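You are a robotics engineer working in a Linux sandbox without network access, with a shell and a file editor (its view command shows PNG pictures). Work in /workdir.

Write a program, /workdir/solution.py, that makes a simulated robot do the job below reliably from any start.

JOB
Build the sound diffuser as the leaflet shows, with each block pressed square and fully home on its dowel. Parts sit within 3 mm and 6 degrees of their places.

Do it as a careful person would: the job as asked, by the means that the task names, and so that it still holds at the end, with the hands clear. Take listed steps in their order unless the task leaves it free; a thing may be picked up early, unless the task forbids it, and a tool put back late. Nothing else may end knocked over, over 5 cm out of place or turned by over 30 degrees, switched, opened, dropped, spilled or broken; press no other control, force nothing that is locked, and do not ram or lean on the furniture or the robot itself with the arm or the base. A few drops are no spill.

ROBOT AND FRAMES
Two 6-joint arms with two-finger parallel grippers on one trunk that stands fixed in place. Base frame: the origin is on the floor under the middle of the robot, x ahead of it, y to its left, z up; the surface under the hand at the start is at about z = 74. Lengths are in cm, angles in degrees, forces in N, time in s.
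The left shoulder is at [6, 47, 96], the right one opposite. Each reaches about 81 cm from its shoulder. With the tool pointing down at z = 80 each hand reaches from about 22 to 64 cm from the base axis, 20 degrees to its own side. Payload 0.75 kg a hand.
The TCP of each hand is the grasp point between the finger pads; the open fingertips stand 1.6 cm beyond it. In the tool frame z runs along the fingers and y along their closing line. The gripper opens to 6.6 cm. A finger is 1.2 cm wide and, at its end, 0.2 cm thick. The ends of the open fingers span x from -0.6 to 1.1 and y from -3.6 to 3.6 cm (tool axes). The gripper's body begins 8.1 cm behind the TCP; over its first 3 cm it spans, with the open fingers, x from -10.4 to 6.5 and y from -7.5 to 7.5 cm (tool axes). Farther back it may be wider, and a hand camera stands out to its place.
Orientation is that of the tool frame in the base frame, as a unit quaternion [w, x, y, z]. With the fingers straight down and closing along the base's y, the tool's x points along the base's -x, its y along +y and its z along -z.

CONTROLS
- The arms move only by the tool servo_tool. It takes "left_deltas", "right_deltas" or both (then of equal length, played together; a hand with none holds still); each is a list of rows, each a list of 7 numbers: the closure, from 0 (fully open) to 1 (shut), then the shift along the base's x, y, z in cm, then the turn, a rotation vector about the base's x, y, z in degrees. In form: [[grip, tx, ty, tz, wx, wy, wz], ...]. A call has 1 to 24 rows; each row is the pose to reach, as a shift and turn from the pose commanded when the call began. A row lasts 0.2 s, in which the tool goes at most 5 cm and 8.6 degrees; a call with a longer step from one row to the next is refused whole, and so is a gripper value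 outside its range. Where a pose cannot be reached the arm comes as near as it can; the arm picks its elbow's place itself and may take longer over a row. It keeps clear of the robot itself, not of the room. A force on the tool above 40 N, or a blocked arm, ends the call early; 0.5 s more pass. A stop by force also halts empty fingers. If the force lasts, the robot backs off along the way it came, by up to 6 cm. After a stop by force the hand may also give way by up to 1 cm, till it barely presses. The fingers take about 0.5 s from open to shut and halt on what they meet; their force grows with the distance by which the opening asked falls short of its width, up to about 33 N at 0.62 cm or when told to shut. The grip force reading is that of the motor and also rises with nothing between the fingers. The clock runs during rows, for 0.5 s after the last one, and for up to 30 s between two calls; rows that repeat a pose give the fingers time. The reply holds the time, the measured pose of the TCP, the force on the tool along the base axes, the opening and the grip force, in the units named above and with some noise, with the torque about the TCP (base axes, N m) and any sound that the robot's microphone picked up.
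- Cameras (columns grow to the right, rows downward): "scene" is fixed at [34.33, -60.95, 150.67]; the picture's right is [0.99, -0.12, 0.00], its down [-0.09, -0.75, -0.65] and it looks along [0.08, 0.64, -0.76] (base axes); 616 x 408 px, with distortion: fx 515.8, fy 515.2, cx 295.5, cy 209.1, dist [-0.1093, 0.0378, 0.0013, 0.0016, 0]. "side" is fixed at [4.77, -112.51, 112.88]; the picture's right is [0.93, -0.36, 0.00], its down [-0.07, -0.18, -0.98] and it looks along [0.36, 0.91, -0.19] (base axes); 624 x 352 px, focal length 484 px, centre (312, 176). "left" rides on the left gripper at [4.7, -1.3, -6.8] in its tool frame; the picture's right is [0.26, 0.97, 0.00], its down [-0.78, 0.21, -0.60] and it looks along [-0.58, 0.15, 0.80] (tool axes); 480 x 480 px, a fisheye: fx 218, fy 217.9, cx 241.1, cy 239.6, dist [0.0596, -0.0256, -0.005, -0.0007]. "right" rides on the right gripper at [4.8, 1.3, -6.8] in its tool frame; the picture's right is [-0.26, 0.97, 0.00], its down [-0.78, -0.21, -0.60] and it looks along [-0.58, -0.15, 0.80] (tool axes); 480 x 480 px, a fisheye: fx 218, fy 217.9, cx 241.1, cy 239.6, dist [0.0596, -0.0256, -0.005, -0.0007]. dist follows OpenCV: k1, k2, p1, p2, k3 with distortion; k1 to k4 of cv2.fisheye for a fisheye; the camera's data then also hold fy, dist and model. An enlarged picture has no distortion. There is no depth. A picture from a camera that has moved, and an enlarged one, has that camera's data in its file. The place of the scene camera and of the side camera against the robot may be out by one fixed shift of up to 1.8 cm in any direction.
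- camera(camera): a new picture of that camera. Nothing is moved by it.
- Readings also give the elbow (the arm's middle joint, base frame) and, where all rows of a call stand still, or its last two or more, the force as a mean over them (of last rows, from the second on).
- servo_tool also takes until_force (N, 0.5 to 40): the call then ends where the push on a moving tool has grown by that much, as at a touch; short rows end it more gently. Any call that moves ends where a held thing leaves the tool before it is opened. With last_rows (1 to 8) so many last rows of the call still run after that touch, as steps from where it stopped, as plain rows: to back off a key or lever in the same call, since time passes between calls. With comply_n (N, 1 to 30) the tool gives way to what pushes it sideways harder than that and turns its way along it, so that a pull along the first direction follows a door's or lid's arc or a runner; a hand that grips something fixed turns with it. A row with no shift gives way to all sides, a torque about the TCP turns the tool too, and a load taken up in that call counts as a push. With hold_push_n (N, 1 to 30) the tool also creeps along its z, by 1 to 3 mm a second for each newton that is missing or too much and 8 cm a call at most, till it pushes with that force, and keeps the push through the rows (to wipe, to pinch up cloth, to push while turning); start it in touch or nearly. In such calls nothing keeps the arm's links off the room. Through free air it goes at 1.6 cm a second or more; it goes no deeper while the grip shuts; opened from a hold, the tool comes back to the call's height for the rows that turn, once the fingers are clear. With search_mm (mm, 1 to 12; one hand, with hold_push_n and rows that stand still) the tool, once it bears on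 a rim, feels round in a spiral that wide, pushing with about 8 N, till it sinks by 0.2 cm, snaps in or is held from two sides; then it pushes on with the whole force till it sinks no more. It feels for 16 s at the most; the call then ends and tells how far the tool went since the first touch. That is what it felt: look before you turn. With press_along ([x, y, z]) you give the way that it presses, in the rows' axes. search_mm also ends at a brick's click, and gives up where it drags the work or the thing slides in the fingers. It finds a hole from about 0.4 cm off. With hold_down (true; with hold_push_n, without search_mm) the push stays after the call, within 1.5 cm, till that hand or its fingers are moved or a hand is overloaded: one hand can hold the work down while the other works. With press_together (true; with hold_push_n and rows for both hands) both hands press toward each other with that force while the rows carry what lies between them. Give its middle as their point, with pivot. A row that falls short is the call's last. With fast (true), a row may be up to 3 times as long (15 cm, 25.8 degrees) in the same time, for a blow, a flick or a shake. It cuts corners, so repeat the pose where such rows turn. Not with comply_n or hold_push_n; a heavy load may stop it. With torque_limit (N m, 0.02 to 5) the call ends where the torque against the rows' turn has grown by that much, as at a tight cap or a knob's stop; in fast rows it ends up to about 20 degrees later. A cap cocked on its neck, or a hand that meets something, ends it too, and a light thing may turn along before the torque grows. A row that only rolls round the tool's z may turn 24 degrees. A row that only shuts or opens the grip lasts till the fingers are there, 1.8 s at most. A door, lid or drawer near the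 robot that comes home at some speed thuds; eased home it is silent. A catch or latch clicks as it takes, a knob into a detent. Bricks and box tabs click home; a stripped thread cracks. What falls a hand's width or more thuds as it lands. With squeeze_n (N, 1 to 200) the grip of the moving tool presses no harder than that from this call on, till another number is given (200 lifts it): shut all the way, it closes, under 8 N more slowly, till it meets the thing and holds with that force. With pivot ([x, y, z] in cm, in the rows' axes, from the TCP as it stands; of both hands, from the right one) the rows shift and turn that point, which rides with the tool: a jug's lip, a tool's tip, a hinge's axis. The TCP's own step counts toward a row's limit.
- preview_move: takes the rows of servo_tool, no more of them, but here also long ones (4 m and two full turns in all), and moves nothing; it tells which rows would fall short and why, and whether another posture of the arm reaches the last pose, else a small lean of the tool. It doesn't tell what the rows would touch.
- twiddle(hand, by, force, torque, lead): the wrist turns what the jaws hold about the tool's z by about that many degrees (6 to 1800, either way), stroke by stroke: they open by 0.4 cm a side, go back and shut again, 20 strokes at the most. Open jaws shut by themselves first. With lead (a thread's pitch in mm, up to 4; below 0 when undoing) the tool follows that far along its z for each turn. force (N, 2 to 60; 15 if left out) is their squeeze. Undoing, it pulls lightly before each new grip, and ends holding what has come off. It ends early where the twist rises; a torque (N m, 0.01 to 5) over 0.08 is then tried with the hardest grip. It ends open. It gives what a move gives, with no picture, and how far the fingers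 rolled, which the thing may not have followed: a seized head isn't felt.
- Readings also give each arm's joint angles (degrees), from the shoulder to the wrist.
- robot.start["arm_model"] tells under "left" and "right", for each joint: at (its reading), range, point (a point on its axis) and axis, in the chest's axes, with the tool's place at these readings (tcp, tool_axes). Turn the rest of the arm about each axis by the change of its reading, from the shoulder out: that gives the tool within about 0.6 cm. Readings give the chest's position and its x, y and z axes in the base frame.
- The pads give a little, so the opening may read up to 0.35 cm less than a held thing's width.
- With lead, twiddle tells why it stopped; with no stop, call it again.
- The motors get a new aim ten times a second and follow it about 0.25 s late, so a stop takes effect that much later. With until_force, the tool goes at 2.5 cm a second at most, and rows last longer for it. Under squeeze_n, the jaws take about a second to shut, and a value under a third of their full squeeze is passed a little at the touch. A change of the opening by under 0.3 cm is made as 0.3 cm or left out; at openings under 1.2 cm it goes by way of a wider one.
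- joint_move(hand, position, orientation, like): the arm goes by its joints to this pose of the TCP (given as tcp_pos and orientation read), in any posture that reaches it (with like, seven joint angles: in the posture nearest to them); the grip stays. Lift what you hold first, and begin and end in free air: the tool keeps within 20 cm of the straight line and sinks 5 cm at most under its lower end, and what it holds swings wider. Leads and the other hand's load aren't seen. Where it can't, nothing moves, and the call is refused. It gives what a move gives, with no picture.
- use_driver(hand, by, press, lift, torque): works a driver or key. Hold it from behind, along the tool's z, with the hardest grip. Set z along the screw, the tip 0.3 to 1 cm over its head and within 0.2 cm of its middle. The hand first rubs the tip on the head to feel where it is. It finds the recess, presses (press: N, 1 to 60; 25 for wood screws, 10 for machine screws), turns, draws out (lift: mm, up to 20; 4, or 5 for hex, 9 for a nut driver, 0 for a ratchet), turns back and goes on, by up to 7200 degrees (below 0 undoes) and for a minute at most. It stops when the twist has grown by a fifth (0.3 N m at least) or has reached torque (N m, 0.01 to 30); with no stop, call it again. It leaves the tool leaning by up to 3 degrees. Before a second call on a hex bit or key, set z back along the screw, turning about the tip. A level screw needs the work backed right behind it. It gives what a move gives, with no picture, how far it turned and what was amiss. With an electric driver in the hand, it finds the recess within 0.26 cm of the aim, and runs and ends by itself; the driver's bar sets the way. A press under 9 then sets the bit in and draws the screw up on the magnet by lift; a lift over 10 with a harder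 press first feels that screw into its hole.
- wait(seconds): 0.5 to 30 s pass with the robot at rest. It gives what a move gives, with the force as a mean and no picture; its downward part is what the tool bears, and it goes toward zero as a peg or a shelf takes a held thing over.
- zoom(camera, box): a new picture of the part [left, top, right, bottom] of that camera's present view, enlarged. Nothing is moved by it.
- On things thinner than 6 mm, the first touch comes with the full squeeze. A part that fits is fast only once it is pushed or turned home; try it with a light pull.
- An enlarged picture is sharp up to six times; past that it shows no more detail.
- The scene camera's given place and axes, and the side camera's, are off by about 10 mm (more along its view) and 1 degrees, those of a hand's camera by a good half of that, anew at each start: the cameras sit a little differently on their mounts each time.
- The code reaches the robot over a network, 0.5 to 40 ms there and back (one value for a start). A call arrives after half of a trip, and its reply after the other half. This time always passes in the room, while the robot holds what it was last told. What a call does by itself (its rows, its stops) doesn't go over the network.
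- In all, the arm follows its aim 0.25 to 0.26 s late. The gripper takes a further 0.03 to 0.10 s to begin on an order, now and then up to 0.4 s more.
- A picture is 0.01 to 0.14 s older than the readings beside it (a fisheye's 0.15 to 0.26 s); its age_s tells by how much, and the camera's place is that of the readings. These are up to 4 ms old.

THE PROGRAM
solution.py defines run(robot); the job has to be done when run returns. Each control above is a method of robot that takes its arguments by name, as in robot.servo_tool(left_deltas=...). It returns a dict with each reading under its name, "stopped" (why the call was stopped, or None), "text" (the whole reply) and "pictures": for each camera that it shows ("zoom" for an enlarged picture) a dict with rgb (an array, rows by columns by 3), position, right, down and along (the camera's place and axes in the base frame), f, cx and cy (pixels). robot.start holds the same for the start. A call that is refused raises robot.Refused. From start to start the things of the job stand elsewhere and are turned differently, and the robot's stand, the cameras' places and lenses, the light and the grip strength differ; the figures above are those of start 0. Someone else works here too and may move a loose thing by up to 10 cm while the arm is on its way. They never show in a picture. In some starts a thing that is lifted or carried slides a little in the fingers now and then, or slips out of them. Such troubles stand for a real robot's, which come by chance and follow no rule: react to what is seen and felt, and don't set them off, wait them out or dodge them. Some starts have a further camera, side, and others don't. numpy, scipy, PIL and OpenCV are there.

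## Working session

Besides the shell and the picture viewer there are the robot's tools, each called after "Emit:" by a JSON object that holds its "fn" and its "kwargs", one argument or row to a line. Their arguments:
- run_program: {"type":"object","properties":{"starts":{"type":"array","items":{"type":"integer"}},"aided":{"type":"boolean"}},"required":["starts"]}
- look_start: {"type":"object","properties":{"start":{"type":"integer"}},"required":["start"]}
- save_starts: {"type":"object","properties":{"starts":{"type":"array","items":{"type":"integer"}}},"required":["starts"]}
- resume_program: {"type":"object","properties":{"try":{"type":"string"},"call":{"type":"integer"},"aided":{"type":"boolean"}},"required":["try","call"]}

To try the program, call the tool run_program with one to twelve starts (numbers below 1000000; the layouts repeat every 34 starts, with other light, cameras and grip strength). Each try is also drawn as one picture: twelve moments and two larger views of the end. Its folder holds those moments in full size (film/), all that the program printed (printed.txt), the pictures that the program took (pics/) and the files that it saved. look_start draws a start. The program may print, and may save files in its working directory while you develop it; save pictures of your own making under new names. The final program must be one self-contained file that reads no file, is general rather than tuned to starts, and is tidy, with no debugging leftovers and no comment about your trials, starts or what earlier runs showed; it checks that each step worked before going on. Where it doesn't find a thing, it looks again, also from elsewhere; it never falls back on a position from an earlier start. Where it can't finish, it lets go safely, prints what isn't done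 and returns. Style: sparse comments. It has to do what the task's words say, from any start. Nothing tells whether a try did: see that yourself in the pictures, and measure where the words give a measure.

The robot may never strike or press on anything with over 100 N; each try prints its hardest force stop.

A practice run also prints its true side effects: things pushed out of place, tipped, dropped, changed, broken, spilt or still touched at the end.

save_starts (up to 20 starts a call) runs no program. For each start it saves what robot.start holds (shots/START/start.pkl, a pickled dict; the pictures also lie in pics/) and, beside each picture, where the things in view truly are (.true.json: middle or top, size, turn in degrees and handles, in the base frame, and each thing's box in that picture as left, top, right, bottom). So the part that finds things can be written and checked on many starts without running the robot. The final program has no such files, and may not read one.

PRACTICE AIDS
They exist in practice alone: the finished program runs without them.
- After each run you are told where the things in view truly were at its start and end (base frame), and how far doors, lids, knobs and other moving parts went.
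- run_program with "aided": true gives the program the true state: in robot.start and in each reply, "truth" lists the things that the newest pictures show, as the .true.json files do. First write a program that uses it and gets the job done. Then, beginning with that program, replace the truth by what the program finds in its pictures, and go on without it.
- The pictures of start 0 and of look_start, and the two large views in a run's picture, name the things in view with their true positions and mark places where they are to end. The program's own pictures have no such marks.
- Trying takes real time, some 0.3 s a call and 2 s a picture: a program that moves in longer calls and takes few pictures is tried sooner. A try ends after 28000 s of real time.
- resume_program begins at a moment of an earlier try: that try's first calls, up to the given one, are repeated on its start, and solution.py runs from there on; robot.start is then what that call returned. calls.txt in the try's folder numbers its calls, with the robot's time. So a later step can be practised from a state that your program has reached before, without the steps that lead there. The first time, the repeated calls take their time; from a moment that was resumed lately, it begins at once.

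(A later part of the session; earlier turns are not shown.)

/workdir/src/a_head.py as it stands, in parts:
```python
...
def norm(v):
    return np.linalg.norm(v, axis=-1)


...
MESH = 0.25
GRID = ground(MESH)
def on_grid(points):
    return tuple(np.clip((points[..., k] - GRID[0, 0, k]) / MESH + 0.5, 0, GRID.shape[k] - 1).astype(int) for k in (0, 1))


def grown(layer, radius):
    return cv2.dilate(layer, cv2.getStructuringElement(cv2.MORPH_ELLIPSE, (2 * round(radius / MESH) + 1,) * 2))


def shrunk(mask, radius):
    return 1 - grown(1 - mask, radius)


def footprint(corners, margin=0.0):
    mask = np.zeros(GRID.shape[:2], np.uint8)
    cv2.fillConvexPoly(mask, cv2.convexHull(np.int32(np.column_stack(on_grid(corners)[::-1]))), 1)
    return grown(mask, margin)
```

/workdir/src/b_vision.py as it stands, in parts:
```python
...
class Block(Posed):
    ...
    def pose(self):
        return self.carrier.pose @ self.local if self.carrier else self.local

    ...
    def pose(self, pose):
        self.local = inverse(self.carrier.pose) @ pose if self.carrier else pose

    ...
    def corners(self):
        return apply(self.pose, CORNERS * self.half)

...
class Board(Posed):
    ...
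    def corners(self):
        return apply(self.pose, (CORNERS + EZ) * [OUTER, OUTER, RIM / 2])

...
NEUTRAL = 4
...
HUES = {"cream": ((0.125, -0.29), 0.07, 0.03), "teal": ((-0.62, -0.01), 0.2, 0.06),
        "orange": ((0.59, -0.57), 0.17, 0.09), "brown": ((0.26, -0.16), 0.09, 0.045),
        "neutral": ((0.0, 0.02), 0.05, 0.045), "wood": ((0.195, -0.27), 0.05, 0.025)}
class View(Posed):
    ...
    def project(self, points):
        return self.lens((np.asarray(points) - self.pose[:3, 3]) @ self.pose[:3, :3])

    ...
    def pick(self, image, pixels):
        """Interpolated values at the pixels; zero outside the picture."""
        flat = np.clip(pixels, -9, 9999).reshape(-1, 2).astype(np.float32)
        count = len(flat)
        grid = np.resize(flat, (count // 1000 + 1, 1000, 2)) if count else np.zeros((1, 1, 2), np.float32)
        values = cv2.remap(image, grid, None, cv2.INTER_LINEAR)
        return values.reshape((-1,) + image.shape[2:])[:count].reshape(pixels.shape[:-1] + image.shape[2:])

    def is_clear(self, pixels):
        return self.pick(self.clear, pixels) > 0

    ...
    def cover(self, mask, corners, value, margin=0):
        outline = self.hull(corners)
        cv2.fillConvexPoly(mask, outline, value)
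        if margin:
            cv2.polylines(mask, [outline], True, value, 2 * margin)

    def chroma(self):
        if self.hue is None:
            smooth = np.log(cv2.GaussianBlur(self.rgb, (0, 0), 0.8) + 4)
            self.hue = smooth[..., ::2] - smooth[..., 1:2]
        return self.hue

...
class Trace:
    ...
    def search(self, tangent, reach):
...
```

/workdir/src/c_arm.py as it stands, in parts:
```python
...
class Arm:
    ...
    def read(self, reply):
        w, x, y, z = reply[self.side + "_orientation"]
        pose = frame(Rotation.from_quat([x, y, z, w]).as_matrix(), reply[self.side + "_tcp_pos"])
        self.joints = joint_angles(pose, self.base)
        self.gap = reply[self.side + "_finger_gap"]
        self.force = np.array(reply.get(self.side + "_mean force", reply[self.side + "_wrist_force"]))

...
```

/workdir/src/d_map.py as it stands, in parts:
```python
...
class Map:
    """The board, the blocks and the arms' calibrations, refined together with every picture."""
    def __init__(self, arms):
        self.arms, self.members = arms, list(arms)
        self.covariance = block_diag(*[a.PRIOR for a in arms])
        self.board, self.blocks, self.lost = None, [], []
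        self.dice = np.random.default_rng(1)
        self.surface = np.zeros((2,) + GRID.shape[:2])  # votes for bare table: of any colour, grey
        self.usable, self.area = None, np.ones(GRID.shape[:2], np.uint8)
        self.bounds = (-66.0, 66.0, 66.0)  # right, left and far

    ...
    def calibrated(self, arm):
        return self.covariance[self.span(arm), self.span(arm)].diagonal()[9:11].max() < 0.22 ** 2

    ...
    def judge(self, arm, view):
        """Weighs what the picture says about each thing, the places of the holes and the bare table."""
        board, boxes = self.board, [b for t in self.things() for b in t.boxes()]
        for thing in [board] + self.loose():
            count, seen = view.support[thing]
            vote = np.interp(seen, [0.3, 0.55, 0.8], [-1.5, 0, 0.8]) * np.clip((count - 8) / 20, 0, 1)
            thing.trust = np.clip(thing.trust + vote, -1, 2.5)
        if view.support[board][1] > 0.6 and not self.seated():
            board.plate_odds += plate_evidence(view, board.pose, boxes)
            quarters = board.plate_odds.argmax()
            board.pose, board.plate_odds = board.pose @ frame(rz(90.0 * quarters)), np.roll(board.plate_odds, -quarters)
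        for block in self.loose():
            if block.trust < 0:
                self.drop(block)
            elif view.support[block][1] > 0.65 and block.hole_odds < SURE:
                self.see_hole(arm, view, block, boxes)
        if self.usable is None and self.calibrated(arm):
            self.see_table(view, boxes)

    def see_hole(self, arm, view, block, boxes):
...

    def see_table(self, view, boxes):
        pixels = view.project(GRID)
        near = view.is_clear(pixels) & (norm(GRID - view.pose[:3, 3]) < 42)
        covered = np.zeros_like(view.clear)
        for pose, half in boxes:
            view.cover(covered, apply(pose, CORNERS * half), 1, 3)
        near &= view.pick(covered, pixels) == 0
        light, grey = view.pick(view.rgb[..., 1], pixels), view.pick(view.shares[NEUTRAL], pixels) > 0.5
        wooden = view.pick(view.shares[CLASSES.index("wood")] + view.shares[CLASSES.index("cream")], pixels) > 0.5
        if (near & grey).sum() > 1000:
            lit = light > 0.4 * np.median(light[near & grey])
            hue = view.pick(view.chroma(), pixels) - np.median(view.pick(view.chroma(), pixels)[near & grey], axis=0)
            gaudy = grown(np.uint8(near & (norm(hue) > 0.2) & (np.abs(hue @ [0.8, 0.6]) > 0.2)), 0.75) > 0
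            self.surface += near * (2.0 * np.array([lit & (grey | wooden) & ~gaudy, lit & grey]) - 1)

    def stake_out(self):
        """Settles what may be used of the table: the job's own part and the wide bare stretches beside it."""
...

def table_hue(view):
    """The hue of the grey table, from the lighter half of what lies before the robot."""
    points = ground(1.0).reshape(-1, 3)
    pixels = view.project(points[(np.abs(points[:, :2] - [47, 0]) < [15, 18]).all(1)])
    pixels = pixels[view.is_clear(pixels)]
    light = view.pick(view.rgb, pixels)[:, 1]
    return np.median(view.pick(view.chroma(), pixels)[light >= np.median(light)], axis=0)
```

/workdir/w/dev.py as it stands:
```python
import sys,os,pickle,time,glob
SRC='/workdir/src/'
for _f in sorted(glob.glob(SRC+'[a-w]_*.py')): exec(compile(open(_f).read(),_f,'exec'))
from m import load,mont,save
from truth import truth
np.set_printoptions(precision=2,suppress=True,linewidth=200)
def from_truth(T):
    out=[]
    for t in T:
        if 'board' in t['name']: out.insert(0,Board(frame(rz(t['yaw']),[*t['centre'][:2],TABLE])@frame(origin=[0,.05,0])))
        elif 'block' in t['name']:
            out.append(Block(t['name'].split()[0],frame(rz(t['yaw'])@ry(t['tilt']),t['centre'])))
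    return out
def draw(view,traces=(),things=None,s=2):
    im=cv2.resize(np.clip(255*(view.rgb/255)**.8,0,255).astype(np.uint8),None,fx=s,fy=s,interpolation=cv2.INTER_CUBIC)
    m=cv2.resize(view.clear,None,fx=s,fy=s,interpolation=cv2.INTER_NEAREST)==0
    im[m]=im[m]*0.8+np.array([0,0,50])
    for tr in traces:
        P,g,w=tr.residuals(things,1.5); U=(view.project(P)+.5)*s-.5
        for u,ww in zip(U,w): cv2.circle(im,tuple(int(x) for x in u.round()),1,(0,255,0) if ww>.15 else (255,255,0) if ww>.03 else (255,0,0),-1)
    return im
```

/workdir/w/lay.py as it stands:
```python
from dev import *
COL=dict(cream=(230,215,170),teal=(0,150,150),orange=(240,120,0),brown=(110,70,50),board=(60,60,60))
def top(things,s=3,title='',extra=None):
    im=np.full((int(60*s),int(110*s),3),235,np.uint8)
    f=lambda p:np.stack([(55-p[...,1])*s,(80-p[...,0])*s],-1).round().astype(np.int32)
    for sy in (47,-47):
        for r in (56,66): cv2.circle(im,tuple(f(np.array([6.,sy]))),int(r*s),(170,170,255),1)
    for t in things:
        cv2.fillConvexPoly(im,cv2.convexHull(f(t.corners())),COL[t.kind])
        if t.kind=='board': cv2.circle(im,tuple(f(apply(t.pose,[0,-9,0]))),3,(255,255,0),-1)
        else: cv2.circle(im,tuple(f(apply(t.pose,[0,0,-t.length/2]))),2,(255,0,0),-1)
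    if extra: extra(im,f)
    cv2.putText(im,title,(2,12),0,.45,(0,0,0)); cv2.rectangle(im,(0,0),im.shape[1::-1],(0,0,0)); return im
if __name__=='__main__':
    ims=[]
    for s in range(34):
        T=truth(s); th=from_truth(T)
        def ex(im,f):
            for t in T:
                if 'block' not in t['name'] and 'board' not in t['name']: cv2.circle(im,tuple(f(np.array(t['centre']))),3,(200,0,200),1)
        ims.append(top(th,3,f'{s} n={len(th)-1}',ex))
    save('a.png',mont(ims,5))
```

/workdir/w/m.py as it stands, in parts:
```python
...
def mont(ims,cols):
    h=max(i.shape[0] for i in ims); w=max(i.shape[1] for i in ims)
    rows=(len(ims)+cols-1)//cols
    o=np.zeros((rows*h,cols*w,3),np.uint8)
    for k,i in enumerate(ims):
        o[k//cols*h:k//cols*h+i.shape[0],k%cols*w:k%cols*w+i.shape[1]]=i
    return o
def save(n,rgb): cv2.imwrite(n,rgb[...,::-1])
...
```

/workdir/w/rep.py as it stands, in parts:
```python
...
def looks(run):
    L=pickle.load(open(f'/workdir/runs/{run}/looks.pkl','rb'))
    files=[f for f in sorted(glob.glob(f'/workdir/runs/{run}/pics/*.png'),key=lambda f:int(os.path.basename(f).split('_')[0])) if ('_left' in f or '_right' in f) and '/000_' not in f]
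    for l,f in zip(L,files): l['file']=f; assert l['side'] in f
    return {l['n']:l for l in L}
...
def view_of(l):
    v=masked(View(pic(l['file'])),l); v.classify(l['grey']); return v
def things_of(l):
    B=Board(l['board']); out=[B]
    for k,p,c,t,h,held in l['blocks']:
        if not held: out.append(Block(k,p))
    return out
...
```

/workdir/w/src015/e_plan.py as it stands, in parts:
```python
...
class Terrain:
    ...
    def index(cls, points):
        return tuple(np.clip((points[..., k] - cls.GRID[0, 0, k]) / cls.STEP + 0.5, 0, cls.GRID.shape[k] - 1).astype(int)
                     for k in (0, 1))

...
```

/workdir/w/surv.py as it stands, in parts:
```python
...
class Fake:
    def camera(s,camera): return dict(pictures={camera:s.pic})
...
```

View /workdir/w/b.png

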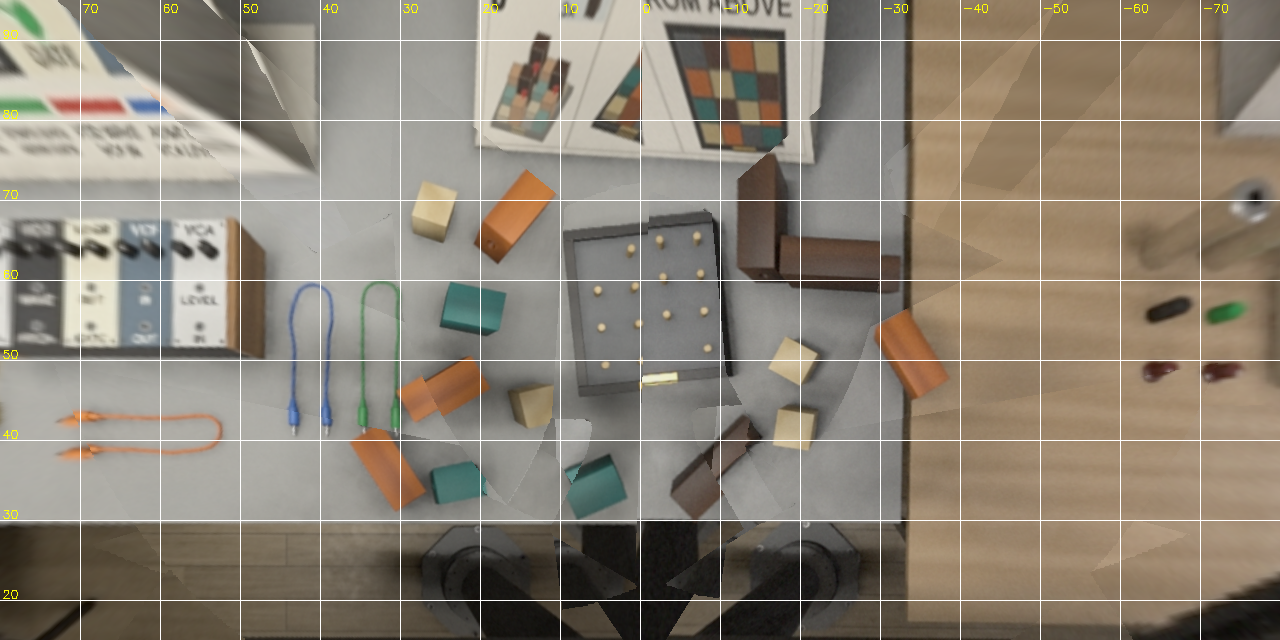

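View /workdir/w/a.png

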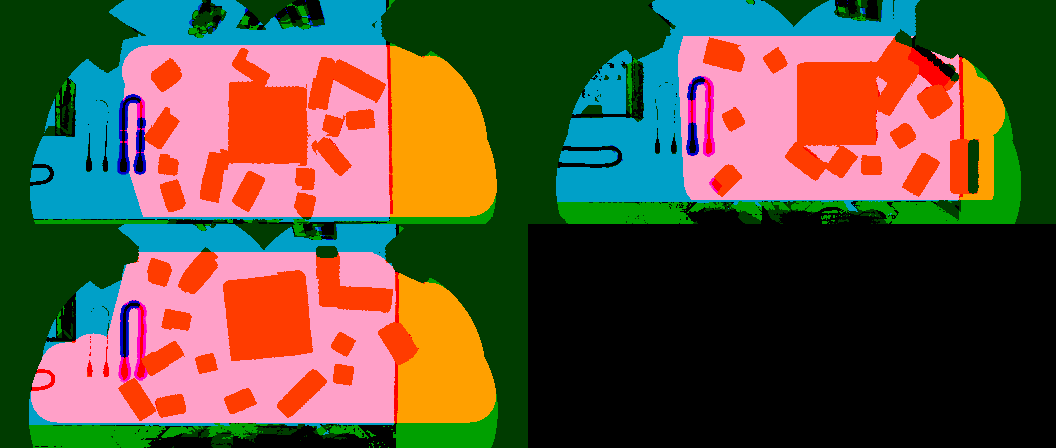

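```bash
cd /workdir/src; python - <<'E'
s=open('d_map.py').read()
a=s.index("    def see_table(self"); b=s.index("def table_hue")
s=s[:a]+'''    def stake_out(self, views):
        """Settles what may be used of the table: the wide bare stretch that the job's things lie on."""
        things = [t for t in self.things() if t.trust > 0.9]
        own = np.max([footprint(t.corners(), 0.75) for t in things], axis=0)
        far = max([60.0] + [t.corners()[:, 0].max() + 1.5 for t in things])
        bare, grey, gaudy = np.uint8(sum(table_votes(view, things) for view in views) > 0)
        rows = (grey | own).sum(1)
        bare = shrunk(grown(bare | own, 1.0), 1.0) & (own | 1 - gaudy)
        bare[:np.argmax(rows > 0.5 * rows.max()) + 2] = bare[GRID[..., 0] > far] = 0
        _, parts = cv2.connectedComponents(shrunk(np.pad(bare, 1), 6.0)[1:-1, 1:-1] | footprint(self.board.corners()))
        self.usable = grown(np.uint8(parts == parts[on_grid(self.board.pose[:3, 3])]), 6.0) & bare | own
        self.grey, self.area = grown(grey, 0.5) | own, grown(self.usable, 6.0)
        across = GRID[0, self.usable.any(0), 1]
        self.bounds = (across.min(), across.max(), far)
        self.lost.clear()


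def table_votes(view, things):
    """For each point of the grid that the picture shows: 1 or -1 for bare, for grey, and for near something gaudy."""
    pixels, covered = view.project(GRID), np.zeros_like(view.clear)
    for thing in things:
        view.cover(covered, thing.corners(), 1, 4)
    near = view.is_clear(pixels) & (norm(GRID - view.pose[:3, 3]) < 45) & (view.pick(covered, pixels) == 0)
    grey = view.pick(view.shares[NEUTRAL], pixels) > 0.5
    if (near & grey).sum() < 1000:
        return np.zeros((3,) + near.shape)
    light, hue, wood = view.pick(view.rgb[..., 1], pixels), view.pick(view.chroma(), pixels), np.array(HUES["wood"][0])
    lit, hue = light > 0.35 * np.median(light[near & grey]), hue - np.median(hue[near & grey], axis=0)
    odd = norm(hue - np.clip(hue @ wood / (wood @ wood), 0, 1.3)[..., None] * wood)
    gaudy = grown(np.uint8(near & lit & (odd > 0.2)), 1.0) > 0
    return near * (2.0 * np.array([lit & (odd < 0.12), lit & grey, gaudy]) - 1)


'''+s[b:]
s=s.replace('''        if self.usable is None and self.calibrated(arm):
            self.see_table(view, boxes)
''','')
s=s.replace('''        self.surface = np.zeros((2,) + GRID.shape[:2])  # votes for bare table: of any colour, grey
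        self.usable, self.area = None, np.ones(GRID.shape[:2], np.uint8)
''','''        self.usable, self.grey, self.area = None, None, np.ones(GRID.shape[:2], np.uint8)
''')
open('d_map.py','w').write(s)
E
cat > ../w/tab.py <<'E'
from rep import *
out=[]
for run in sys.argv[1:]:
    L=looks(run); W=Map.__new__(Map); W.arms=[]; W.lost=[]
    T=things_of(L[14]); W.board,W.blocks=T[0],T[1:]
    for t in T: t.trust=2
    V=[view_of(L[n]) for n in range(1,15)]
    W.stake_out(V); print(W.bounds); S=sum(table_votes(v,T) for v in V)
    out.append(np.dstack([W.usable*255,(S[0]>0)*160+(S[0]==0)*60,(S[2]>0)*250+(S[2]<=0)*W.grey*90]).astype(np.uint8)[::-1,::-1])
save('a.png',mont(out,2))
E
cd ../w; python tab.py 015_start0 015_start1 015_start8
```

```text
(np.float64(-62.25), np.float64(36.25), np.float64(68.56616757636324))
(np.float64(-61.5), np.float64(22.5), np.float64(70.7736008706953))
(np.float64(-62.25), np.float64(36.25), np.float64(72.9148218145345))
```

View /workdir/w/a.png

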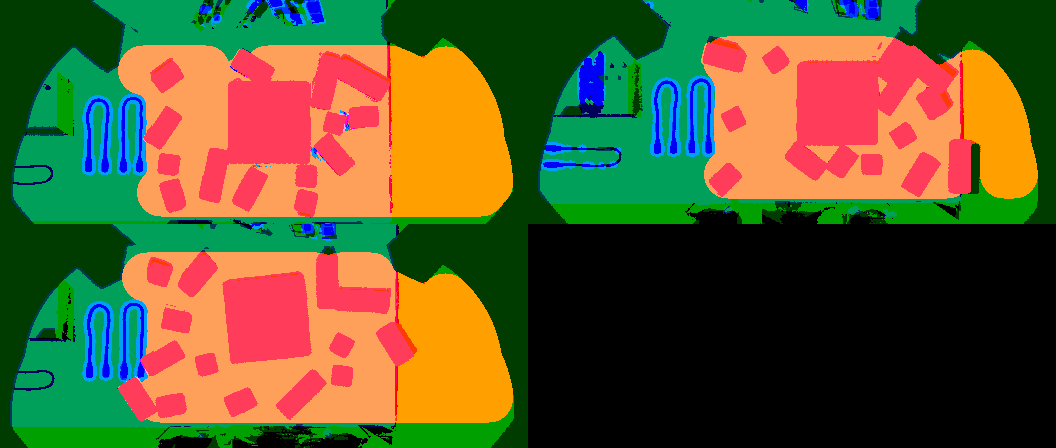

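```bash
cd /workdir/src; python - <<'E'
s=open('d_map.py').read()
s=s.replace('''        bare[:np.argmax(rows''','''        _, spots = cv2.connectedComponents(1 - bare)
        bare[np.bincount(spots.ravel())[spots] * MESH ** 2 < 12] = 1
        bare[:np.argmax(rows''')
open('d_map.py','w').write(s)
E
cd ../w; python tab.py 015_start0 015_start1 015_start8; python lay.py; cp a.png b.png;  python tab.py 015_start0 015_start1 015_start8 >/dev/null
```

```text
(np.float64(-62.25), np.float64(36.25), np.float64(68.56616757636324))
(np.float64(-61.5), np.float64(22.5), np.float64(70.7736008706953))
(np.float64(-62.25), np.float64(36.25), np.float64(72.9148218145345))
```

View /workdir/w/b.png

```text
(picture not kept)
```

```bash
cd /workdir/runs; grep -v '^ *[0-9]* *v[0-9]' 015_start1/out.txt | cut -c1-170 | head -150
```

```text
  13    drop cream(77.9,-14.0,76.0)
  70 SURVEYED 70.7736008706953 [('cr', np.float64(2.5), np.float64(6.0)), ('cr', np.float64(2.5), np.float64(3.0)), ('cr', np.float64(2.5), np.float64(3.0)), ('cr', np.fl
  70 FETCH aside right cream(38.8,-20.1,75.5) cost 0.8 tilt 0 open 5.0 hole 3.0 q [ 39.  33. 103.   1.  44. -47.]
  88       line miss [-0.06 -0.06 -0.02]
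  89       gap 3.91
  90 PLACE up [ 53.49 -47.13] tilt 0
  96       line miss [-0.05  0.    0.01]
  99 FETCH aside right cream(46.0,-27.7,75.5) cost 0.8 tilt 0 open 5.0 hole 3.0 q [ 25.  35.  98.   1.  46. -94.]
 106       line miss [-0.03  0.05 -0.05]
 107       gap 3.91
 109 PLACE up [ 44.33 -52.02] tilt 1
 114       line miss [ 0.05 -0.    0.06]
 117 FETCH aside right orange(36.4,-31.9,76.0) cost 1.0 tilt 0 open 5.0 hole 3.3 q [  26.   22.  124.    1.   33. -121.]
 124       line miss [ 0.07  0.04 -0.07]
 126       gap 3.91
 127 PLACE lying [ 61.69 -53.58] tilt 0
 137       line miss [-0.12 -0.08  0.09]
 140 FETCH aside right teal(54.1,-34.8,76.0) cost 1.0 tilt 0 open 5.0 hole 3.0 q [ 14.  43.  82.   1.  54. -16.]
 146    drop cream(53.5,-47.1,75.5)
 148       line miss [-0.07 -0.03 -0.14]
 150       gap 3.9
 152 PLACE lying [ 36.86 -57.93] tilt 0
 157       line miss [0.06 0.01 0.1 ]
 160 SEARCH {'cream': 3, 'teal': 3, 'orange': 4, 'brown': 3}
 183    drop cream(78.3,-13.8,76.0)
 183 FETCH aside right teal(39.6,-12.5,76.0) cost 1.2 tilt 0 open 5.0 hole 3.8 q [45. 41. 87.  1. 52. 84.]
 192       line miss [-0.1   0.   -0.04]
 194       gap 3.9
 196 PLACE lying [ 35.63 -15.55] tilt 0
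 211       line miss [ 0.05 -0.04  0.09]
 214 FETCH aside right orange(39.7,-3.4,76.0) cost 1.4 tilt 0 open 5.0 hole 3.0 q [52. 53. 61.  1. 65.  2.]
 224       line miss [-0.03 -0.12 -0.16]
 225       gap 3.91
 227 PLACE lying [ 45.4  -60.36] tilt 0
 239       line miss [-0.1  -0.06  0.14]
 241 FETCH aside right brown(38.3,-41.9,76.0) cost 4.5 tilt 33 open 6.6 hole 0.0 q [ 25.  19. 144. -98.  25. -53.]
 259       line miss [0.16 0.14 0.17]
 260       gap 4.05
 262 PLACE lying [ 63.13 -60.91] tilt 30
 284       line miss [ 0.04 -0.11  0.13]
 287 FETCH aside right teal(35.7,-15.6,76.0) cost 1.3 tilt 15 open 5.0 hole 3.8 q [ 54.  30. 109. -22.  35.  84.]
 299       line miss [0.12 0.01 0.02]
 300       gap 3.9
 301 PLACE lying [ 57.49 -48.13] tilt 15
 308       line miss [-0.08 -0.05  0.15]
 311 FETCH aside right brown(57.5,-25.9,76.0) cost 6.9 tilt 33 open 6.6 hole 4.0 q [10. 65. 41. 32. 85. 17.]
 320       line miss [0.23 0.02 0.4 ]
 322       gap 4.01
 324 PLACE lying [ 35.44 -11.77] tilt 25
 332       line miss [-0.    0.13  0.04]
 335 FETCH aside left brown(35.4,-11.6,76.0) cost 2.2 tilt 30 open 5.0 hole 4.0 q [-58.  61.  52. -24.  43.  48.]
 347    drop cream(41.2,-54.5,75.5)
 351       line miss [-0.11 -0.17  0.08]
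 353       gap 3.91
 354 PLACE lying [36.   31.73] tilt 31
 361 PLACE lying [35.14 31.9 ] tilt 34
 363 PLACE lying [36.86 32.39] tilt 29
 378       line miss [ 0.03 -0.14  0.17]
 381 FETCH aside right orange(64.6,-25.2,76.0) cost 2.4 tilt 30 open 5.0 hole 5.9 q [ 30.  60.  53. -32.  57.  83.]
 390 FETCH aside right orange(67.9,-23.6,76.0) cost 2.3 tilt 30 open 5.0 hole 1.2 q [ 27.  59.  55. -26.  45.  57.]
 396       line miss [ 0.19 -0.07  0.03]
 398       gap 3.91
 400 PLACE up [ 34.87 -50.3 ] tilt 59
 412       line miss [0.18 0.23 0.12]
 414 SLIDE right [-11. -21.   0.] tilt 0 from [ 53.89 -11.26] -89.5816177983383
 423       line miss [ 0.04  0.04 -0.04]
 424       gap 0.74
 428 TROUBLE stopped in row 15 (right hand): the held thing left the tool; the commanded pose is now the measured one gap 0.0 [-6.9 -2.4 -0.3]
 430 SLIDE right [ -6. -13.   0.] tilt 0 from [ 48.99 -20.2 ] -92.81949316828567
 437       line miss [0.1  0.14 0.24]
 438       gap 0.74
 442       line miss [-0.01  0.24  0.07]
 462    board [ 43.26 -32.88] -95.73245415117306
 462 FETCH  right cream(51.8,-54.1,75.5) cost 0.4 tilt 15 open 5.0 hole 3.0 q [ -3.  37.  97. -20.  44.  92.]
 470       line miss [-0.04 -0.01  0.14]
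 472       gap 3.91
 473 SEAT (1, 1) right tilt 14 q [ 27.  35.  95. -13.  58. 133.]
 479       line miss [-0.1  -0.02 -0.01] at [ 0.04 -0.1   2.09]
 483       line miss [0.05 0.01 0.58] at [-0.02  0.05  1.23]
 484       line miss [ 0.05  0.16 -0.18] at [-0.17  0.03  1.91]
 487       line miss [ 0.05 -0.02  0.55] at [0.01 0.06 1.2 ]
 489       line miss [ 0.03 -0.04 -0.1 ] at [0.04 0.03 2.  ]
 493       line miss [ 0.1  -0.11  0.51] at [-0.01  0.03  1.16]
 495       line miss [-0.06  0.02 -0.19] at [-0.02 -0.07  1.91]
 498       line miss [0.02 0.08 0.17] at [ 0.04 -0.06  0.82]
 499       line miss [-0.02 -0.02  0.11] at [ 0.01 -0.01  0.2 ]
 501       press 16 F [ 0.9 -1.2 22.5] miss [-0.02 -0.05 -0.05  0.07 -0.17 -0.25]
 502       press 3 F [-5.2 -3.9  6.1] miss [-0.03 -0.04 -0.03 -0.   -0.09 -0.26]
 506 FETCH  right cream(44.4,-52.0,75.5) cost 0.5 tilt 15 open 5.0 hole 3.0 q [ -14.   33.  104.   15.   53. -139.]
 516 TROUBLE the block does not show where it should gap 5.02 [2.6 0.1 4.3]
 518    drop cream(30.6,-30.0,75.5)
 518 FETCH  right cream(44.4,-52.0,75.5) cost 0.6 tilt 0 open 5.0 hole 3.0 q [ -8.  28. 112.   1.  39.  56.]
 531       line miss [-0.06 -0.09  0.05]
 532       gap 3.91
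 534 SEAT (2, 2) right tilt 1 q [ 19.  23. 115.   1.  42.  28.]
 540       line miss [0.12 0.03 0.07] at [0.03 0.04 3.67]
 545       line miss [0.12 0.07 0.14] at [-0.    0.03  2.29]
 546       line miss [0.06 0.01 0.06] at [-0.02  0.06  2.16]
 549       line miss [-0.04  0.02  0.05] at [-0.01 -0.04  0.7 ]
 550       line miss [ 0.06  0.   -0.03] at [-0.01  0.06  0.07]
 552       press 16 F [ 1.7  0.8 20.8] miss [ 0.01 -0.03 -0.06  0.07  0.04  0.06]
 553       press 3 F [ 0.1 -0.1  7.6] miss [ 0.01 -0.03 -0.04 -0.05  0.04  0.18]
 556 FETCH  left cream(50.1,14.6,75.5) cost 1.6 tilt 15 open 5.0 hole 6.0 q [-33.  45.  80. -12.  42.  39.]
 567       line miss [ 0.09 -0.03 -0.07]
 568       gap 3.91
 569 PLACE up [36.01 -4.45] tilt 16
 575       line miss [0.04 0.02 0.15]
 578 SLIDE right [ 1. -3.  0.] tilt 0 from [ 43.26 -32.87] -95.5585607028744
 592       line miss [ 0.05 -0.18  0.01]
 593       gap 0.74
 595       line miss [-0.18  0.33 -0.2 ]
 614    board [ 43.69 -35.28] -92.31979385961849
 614 FETCH  right cream(36.0,-4.4,75.5) cost 0.5 tilt 15 open 5.0 hole 6.0 q [ 59.  41.  87. -14.  41.  56.]
 623       line miss [-0.05 -0.09 -0.06]
 624       gap 3.91
 625 SEAT (0, 3) right tilt 15 q [ 14.  35.  96. -17.  54. 119.]
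 634       line miss [ 0.01  0.01 -0.04] at [-0.01  0.02  2.06]
 638       line miss [ 0.04 -0.11  0.53] at [0.11 0.04 1.18]
 640       line miss [-0.05  0.05 -0.13] at [-0.05 -0.06  1.97]
 644       line miss [ 0.13 -0.03  0.56] at [0.02 0.14 1.21]
 645       line miss [ 0.05  0.04 -0.13] at [-0.03  0.05  1.98]
 650       line miss [ 0.15 -0.14  0.52] at [0.02 0.08 1.18]
 651       line miss [-0.05 -0.02 -0.14] at [ 0.02 -0.06  1.96]
 654       line miss [ 0.01 -0.   -0.04] at [ 0.13 -0.06  0.61]
 656       line miss [-0.02 -0.03 -0.04] at [ 0.03 -0.02  0.06]
 657       press 16 F [ 7.8  2.1 26.1] miss [ 0.01 -0.1  -0.15  0.04 -0.13 -0.  ]
 658       press 3 F [-4.1 -3.1  3.3] miss [-0.02 -0.08 -0.11 -0.04 -0.05 -0.02]
 661 FETCH  left cream(64.9,4.1,75.5) cost 4.4 tilt 47 open 6.6 hole 3.0 q [-36.  67.  47.   0.  19.  13.]
 678       line miss [ 0.08 -0.04  0.11]
 679       gap 3.91
 681 PLACE up [35.29 -7.95] tilt 46
 686       line miss [ 0.21 -0.01  0.2 ]
 690 FETCH  right cream(35.5,-8.0,75.5) cost 0.5 tilt 15 open 5.0 hole 3.0 q [ 49.  36.  98.  14.  32. -37.]
 704       line miss [-0.05 -0.05 -0.05]
 705       gap 3.91
 707 SEAT (3, 0) right tilt 15 q [ 21.  20. 123.  27.  32. -86.]
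 712       line miss [ 0.16 -0.04  0.21] at [0.03 0.17 2.31]
 715       line miss [0.02 0.07 0.02] at [-0.07  0.01  0.67]
 716       line miss [0.03 0.05 0.11] at [-0.05  0.03  0.21]
 718       press 16 F [-0.3  2.7 19.2] miss [-0.    0.07 -0.1   0.07 -0.23 -0.12]
 719       press 3 F [-2.6 -0.6  5. ] miss [-0.02  0.07 -0.08 -0.27 -0.07 -0.03]
 722 FETCH  left teal(35.2,16.6,76.0) cost 2.2 tilt 30 open 5.0 hole 3.0 q [-46.  53.  67.  -1.  89.   2.]
 734       line miss [ 0.05 -0.08 -0.03]
 735       gap 3.9
 737 PLACE up [41.17 -8.81] tilt 60
 747       line miss [0.27 0.05 0.28]
 750 FETCH  right teal(41.5,-8.7,77.0) cost 0.4 tilt 15 open 5.0 hole 3.0 q [ 50.  38.  87. -12.  44.  50.]
 765       line miss [-0.   -0.05 -0.18]
 766       gap 3.9
 768 SEAT (3, 3) right tilt 15 q [   0.   12.  130.   24.   39. -104.]
```

```bash
cd /workdir/runs; grep -c SOUND 015_*/out.txt; grep SOUND 015_*/out.txt | head; grep -n -A14 'SEAT (2, 2)' 015_start1/out.txt | cut -c1-200; ls 015_start1 | grep -v jpg; awk '$0 ~ /54[5-9]\.|55[0-4]\./' 015_start1/calls.txt | cut -c1-200 | head -20; head -3 015_start1/calls.txt | cut -c1-200
```

```text
015_start0/out.txt:0
015_start1/out.txt:0
015_start8/out.txt:0
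197: 534 SEAT (2, 2) right tilt 1 q [ 19.  23. 115.   1.  42.  28.]
198- 538    v103 c338 r n14 sup 0.88/255 slack 0.08/0.08 load 0.91 [ 0.01 -0.02 -0.03] err [ 0.02  0.09  5.07  0.47 -0.18 -0.71]
199- 540       line miss [0.12 0.03 0.07] at [0.03 0.04 3.67]
200- 540    v104 c340 r n14 sup 0.90/254 slack 0.06/0.06 load 0.92 [-0.    0.01 -0.05] err [ 0.03  0.04  3.68  0.39 -0.11 -0.14]
201- 545       line miss [0.12 0.07 0.14] at [-0.    0.03  2.29]
202- 546       line miss [0.06 0.01 0.06] at [-0.02  0.06  2.16]
203- 546    v105 c345 r n14 sup 0.93/245 slack 0.07/0.07 load 0.96 [-0.    0.01  0.07] err [-0.01  0.05  2.14 -0.02  0.13 -0.21]
204- 549       line miss [-0.04  0.02  0.05] at [-0.01 -0.04  0.7 ]
205- 550       line miss [ 0.06  0.   -0.03] at [-0.01  0.06  0.07]
206- 552       press 16 F [ 1.7  0.8 20.8] miss [ 0.01 -0.03 -0.06  0.07  0.04  0.06]
207- 553       press 3 F [ 0.1 -0.1  7.6] miss [ 0.01 -0.03 -0.04 -0.05  0.04  0.18]
208- 553    v106 c351 r n14 sup 0.88/228 slack 0.07/0.08 load 0.95 [-0.   -0.01 -0.74] err [ 0.    0.01 -0.03  0.7   0.16  0.28]
209- 556    v107 c354 r n14 sup 0.90/375 slack 0.05/0.06
210- 556 FETCH  left cream(50.1,14.6,75.5) cost 1.6 tilt 15 open 5.0 hole 6.0 q [-33.  45.  80. -12.  42.  39.]
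211- 563    v108 c357 l n14 sup 0.96/137 slack 0.04/0.13
calls.txt
film
film.png
looks.pkl
out.txt
pics
printed.txt
solution.py
344 545.9 s servo_tool
345 545.9 s camera
346 547.3 s servo_tool
347 548.9 s servo_tool
348 550.2 s servo_tool
349 551.7 s servo_tool
350 553.2 s servo_tool
351 553.2 s camera
352 554.2 s servo_tool
1 0.8 s joint_move
2 1.6 s joint_move
3 5.3 s servo_tool
```

```bash
cd /workdir; cat > solution.py <<'E'
import numpy as np
def run(robot):
    at=[0.0]
    def go(z,n=4):
        d=z-at[0]; at[0]=z
        r=robot.servo_tool(right_deltas=[[1,0,0,d*min(1,(k+1)/n),0,0,0] for k in range(n+3)])
        t=robot.camera(camera='right').get('truth') or []
        p=np.array(r['right_tcp_pos'])
        b=min([x for x in t if 'cream' in x['name']],key=lambda x:np.linalg.norm(np.array(x['centre'])-p))
        bo=[x for x in t if 'board' in x['name']]
        print('z',z,'tcp',p[2],'F',r.get('right_mean force'),'blk',b['centre'][2],b['tilt'],'board',bo and (bo[0]['centre'][2],bo[0]['tilt']),r['stopped'],[l for l in r['text'].split('\n') if 'ound' in l])
    go(0); go(1.6)
    for d in (0.3,0.7,1.1,1.5,2.0):
        go(-d,6); go(1.6)
E
```

```text
(no output)
```

Emit:
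{"fn": "resume_program", "kwargs": {
  "try": "015_start1",
  "call": 348,
  "aided": true
}}

```text
start 1: the program ran to its end; ended at 575 s after 24 calls; force stops 0; side effects: df block5 is still touched; picture: runs/018_start1/film.png
truly, at the start (base frame, cm): diffuser board middle [54.0, -11.5, 75.7], turned -90.0 degrees; cream block middle [39.1, -20.1, 75.5], turned 179.0 degrees; cream block middle [46.2, -27.7, 75.5], turned 31.0 degrees; cream block middle [50.3, 14.4, 75.5], turned -153.0 degrees; cream block middle [64.9, 3.9, 75.5], turned 35.0 degrees; teal block middle [54.2, -35.0, 76.0], turned -148.0 degrees; teal block middle [39.8, -12.7, 76.0], turned -37.0 degrees; teal block middle [35.4, 16.5, 76.0], turned -46.0 degrees; orange block middle [65.4, 16.7, 76.0], turned 76.0 degrees; orange block middle [36.7, -32.0, 76.0], turned -31.0 degrees; orange block middle [39.9, -3.6, 76.0], turned 53.0 degrees; orange block middle [64.6, -25.3, 76.0], turned 144.0 degrees; brown block middle [57.6, -26.1, 76.0], turned -50.0 degrees; brown block middle [38.5, -41.9, 76.0], turned 22.0 degrees; brown block middle [62.5, -33.8, 76.0], turned 50.0 degrees; green plug middle [43.0, 20.5, 74.6], turned -90.0 degrees
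truly, at the end (base frame, cm): diffuser board middle [41.7, -33.5, 76.2], turned -96.0 degrees; cream block middle [44.1, -31.7, 77.9], turned 173.0 degrees; cream block middle [39.5, -35.4, 78.0], turned 84.0 degrees; cream block middle [50.3, 14.4, 75.5], turned -153.0 degrees; cream block middle [64.9, 3.9, 75.5], turned 35.0 degrees; teal block middle [37.0, -57.8, 76.0], turned -96.0 degrees; teal block middle [57.5, -48.2, 76.0], turned 108.0 degrees; teal block middle [35.4, 16.5, 76.0], turned -46.0 degrees; orange block middle [65.4, 16.7, 76.0], turned 76.0 degrees; orange block middle [61.6, -53.7, 76.0], turned -155.0 degrees; orange block middle [45.4, -60.4, 76.0], turned -68.0 degrees; orange block middle [35.2, -50.0, 78.5], turned 96.0 degrees; brown block middle [37.2, 32.0, 76.0], turned 83.0 degrees; brown block middle [63.1, -60.9, 76.0], turned 29.0 degrees; brown block middle [62.5, -33.8, 76.0], turned 50.0 degrees; blue plug middle [43.0, 33.0, 74.6], turned -90.0 degrees
z 0 tcp 78.75 F [1.51, 1.16, 5.52] blk 77.6 1 board (75.7, 0) None []
z 1.6 tcp 78.99 F [2.2, 1.4, -7.13] blk 77.8 2 board (75.7, 0) None []
z -0.3 tcp 78.75 F [-3.87, -1.53, 12.37] blk 77.6 1 board (75.7, 0) None []
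z 1.6 tcp 78.96 F [2.18, 1.13, -7.01] blk 77.8 2 board (75.7, 0) None []
z -0.7 tcp 78.61 F [-6.16, -3.18, 23.21] blk 77.5 0 board (75.7, 0) None []
z 1.6 tcp 78.73 F [1.78, 0.79, -10.15] blk 77.6 0 board (75.8, 0) None []
z -1.1 tcp 78.51 F [-12.55, -4.68, 28.16] blk 77.5 0 board (75.7, 0) None []
z 1.6 tcp 78.67 F [0.28, -0.12, -10.72] blk 77.7 1 board (75.9, 1) None []
z -1.5 tcp 78.19 F [-11.68, -5.82, 28.49] blk 77.5 0 board (75.7, 0) None []
z 1.6 tcp 78.43 F [1.3, 0.18, -12.45] blk 77.7 1 board (75.9, 1) None []
z -2.0 tcp 77.81 F [-11.12, -6.93, 30.13] blk 77.5 0 board (75.7, 0) None []
z 1.6 tcp 78.33 F [0.13, -0.24, -13.36] blk 78.0 1 board (76.2, 1) None []
```

```bash
cd /workdir/runs; python - <<'E'
import re
PLAN = ((None, "brown", "orange", "cream"),("orange", "cream", "teal", "brown"),("teal", "brown", "cream", "orange"),("cream", "orange", None, "teal"))
for s in (0,1,8):
    o=''
    for l in open(f'015_start{s}/out.txt'):
        m=re.search(r'SEAT \((\d), (\d)\) (\w+) tilt (\d+)',l)
        if m: o+='\n%d %s %s%s t%s: '%(s,PLAN[int(m[1])][int(m[2])][:2],m[1],m[2],m[4])
        m=re.search(r'miss \[(.*?)\] at \[(.*?)\]',l)
        if m:
            a=[float(x) for x in m[2].split()]; d=[float(x) for x in m[1].split()]
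            o+=('%.1f '%a[2] if d[2]<.4 else '[%.2f %.2f %.2f] '%tuple(a))
        m=re.search(r'press (\d+) F \[(.*?)\]',l)
        if m and int(m[1])>3: o+='P%s=%s '%(m[1],m[2].split()[2])
        if 'TROUBLE' in l: o+='T(%s) '%l[13:40]
    print(o)
E
```

```text
T(the hand met something on i) 
0 cr 22 t16: 2.1 [-0.03 0.11 1.26] 2.1 0.6 0.1 P16=19.6 
0 cr 11 t15: 3.5 2.2 2.1 0.9 0.1 P16=21.6 
0 cr 03 t14: 2.2 [0.13 -0.05 1.24] 1.7 [0.09 0.05 1.21] 1.7 0.8 0.2 P16=21. 
0 cr 30 t14: 2.3 [0.06 0.13 1.27] 2.5 0.7 0.1 P16=26.3 
0 te 33 t45: 3.2 1.8 2.1 0.7 0.1 P16=22.3 
0 te 20 t45: 3.6 2.2 2.0 1.0 [0.02 0.33 0.88] P16=31.3 T(stopped in row 5 (left hand) T(stopped in row 6 (left hand) T(stopped in row 7 (left hand) T(stopped in row 15 (left han) T(stopped in row 18 (left han) 
T(stopped in row 15 (right ha) 
1 cr 11 t14: 2.1 [-0.02 0.05 1.23] 1.9 [0.01 0.06 1.20] 2.0 [-0.01 0.03 1.16] 1.9 0.8 0.2 P16=22.5 T(the block does not show whe) 
1 cr 22 t1: 3.7 2.3 2.2 0.7 0.1 P16=20.8 
1 cr 03 t15: 2.1 [0.11 0.04 1.18] 2.0 [0.02 0.14 1.21] 2.0 [0.02 0.08 1.18] 2.0 0.6 0.1 P16=26.1 
1 cr 30 t15: 2.3 0.7 0.2 P16=19.2 
1 te 33 t15: 3.7 2.2 2.0 0.7 0.1 P16=27.1 
1 te 20 t15: 3.6 2.2 2.3 0.8 0.2 P16=19.4 
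1 te 12 t15: 3.6 2.2 2.4 [-0.01 0.04 1.16] 2.2 0.8 0.1 P16=21.6 
1 or 02 t15: 6.5 5.0 3.6 2.0 1.9 0.5 0.1 P16=21.6 
1 or 10 t15: 6.6 5.2 3.6 2.1 2.0 [-0.04 0.10 1.16] 1.9 [-0.03 0.05 1.15] 1.9 0.6 0.1 P16=22.8 
1 or 23 t15: 6.5 5.1 3.6 2.0 2.0 [0.12 0.09 1.22] 2.0 [0.08 0.13 1.14] 2.1 0.7 0.1 P16=23.4 
1 or 31 t15: 
1 or 31 t16: 6.7 5.2 3.6 2.1 2.1 [0.10 0.03 1.14] 2.1 [-0.06 0.05 1.14] 2.1 [-0.11 0.06 1.07] 0.1 P16=17.5 
T(the hand met something on i) T(the hand met something on i) T(the hand met something on i) T(the hand met something on i) T(the hand met something on i) T(the hand met something on i) T(the hand met something on i) T(stopped in row 7 (left hand) T(the hand met something on i) T(the hand met something on i) T(the hand met something on i) T(the hand met something on i) T(the hand met something on i) T(stopped in row 15 (left han) T(stopped in row 5 (left hand) 
8 cr 22 t15: 2.0 0.7 0.1 P16=21.1 
8 cr 11 t30: 3.7 2.2 2.1 0.8 0.2 P16=19.6 
8 cr 30 t16: 2.3 [0.05 0.04 1.24] [0.13 0.12 2.51] [0.20 0.30 1.20] 2.4 0.7 0.2 P16=20. 
8 cr 03 t16: 2.0 0.7 0.1 P16=16.8 
8 te 20 t46: 3.5 2.1 1.9 [-0.01 0.00 1.21] 1.9 0.6 0.1 P16=22.9 T(stopped in row 7 (left hand) 
8 te 12 t15: 3.8 2.4 1.8 0.6 0.1 P16=23.4 T(the hand met something on i) T(the hand met something on i) T(the hand met something on i) T(the hand met something on i) T(the hand met something on i) T(the hand met something on i) T(the hand met something on i) T(the hand met something on i) T(the hand met something on i) T(the hand met something on i) T(the hand met something on i) T(the hand met something on i) T(the hand met something on i) T(the hand met something on i) T(the hand met something on i) T(the hand met something on i) T(the hand met something on i) T(row 8 steps farther than a ) T(row 9 steps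 farther than a ) T(row 9 steps farther than a ) T(row 9 steps farther than a ) T(row 7 steps farther than a ) T(row 9 steps farther than a ) T(row 9 steps farther than a ) T(row 9 steps farther than a ) T(row 7 steps farther than a ) T(row 9 steps farther than a ) T(row 9 steps farther than a ) T(row 9 steps farther than a ) T(row 7 steps farther than a ) T(row 9 steps farther than a ) T(row 9 steps farther than a ) T(row 9 steps farther than a ) T(row 9 steps farther than a ) T(row 9 steps farther than a ) T(row 9 steps farther than a ) T(row 9 steps farther than a ) T(row 9 steps farther than a ) T(row 7 steps farther than a ) T(row 9 steps farther than a ) T(row 9 steps farther than a ) T(row 7 steps farther than a ) T(row 9 steps farther than a ) T(row 9 steps farther than a ) T(row 7 steps farther than a ) T(row 9 steps farther than a ) T(row 9 steps farther than a ) T(row 9 steps farther than a ) T(row 9 steps farther than a ) T(row 9 steps farther than a ) T(row 9 steps farther than a ) T(row 9 steps farther than a ) T(row 9 steps farther than a ) T(row 9 steps farther than a ) T(row 9 steps farther than a ) T(row 9 steps farther than a ) T(row 9 steps farther than a ) T(row 9 steps farther than a ) T(row 9 steps farther than a ) T(row 9 steps farther than a ) T(row 9 steps farther than a ) T(row 9 steps farther than a ) T(row 9 steps farther than a ) T(row 9 steps farther than a ) T(row 9 steps farther than a ) T(row 9 steps farther than a ) T(row 9 steps farther than a ) T(row 9 steps farther than a ) T(row 9 steps farther than a ) T(row 9 steps farther than a ) T(row 9 steps farther than a ) T(row 9 steps farther than a ) T(row 9 steps farther than a ) T(row 9 steps farther than a ) T(row 9 steps farther than a ) T(row 9 steps farther than a ) T(row 9 steps farther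 than a ) T(row 9 steps farther than a ) T(row 9 steps farther than a ) T(row 9 steps farther than a ) T(row 9 steps farther than a ) T(row 9 steps farther than a ) T(row 9 steps farther than a ) 
```

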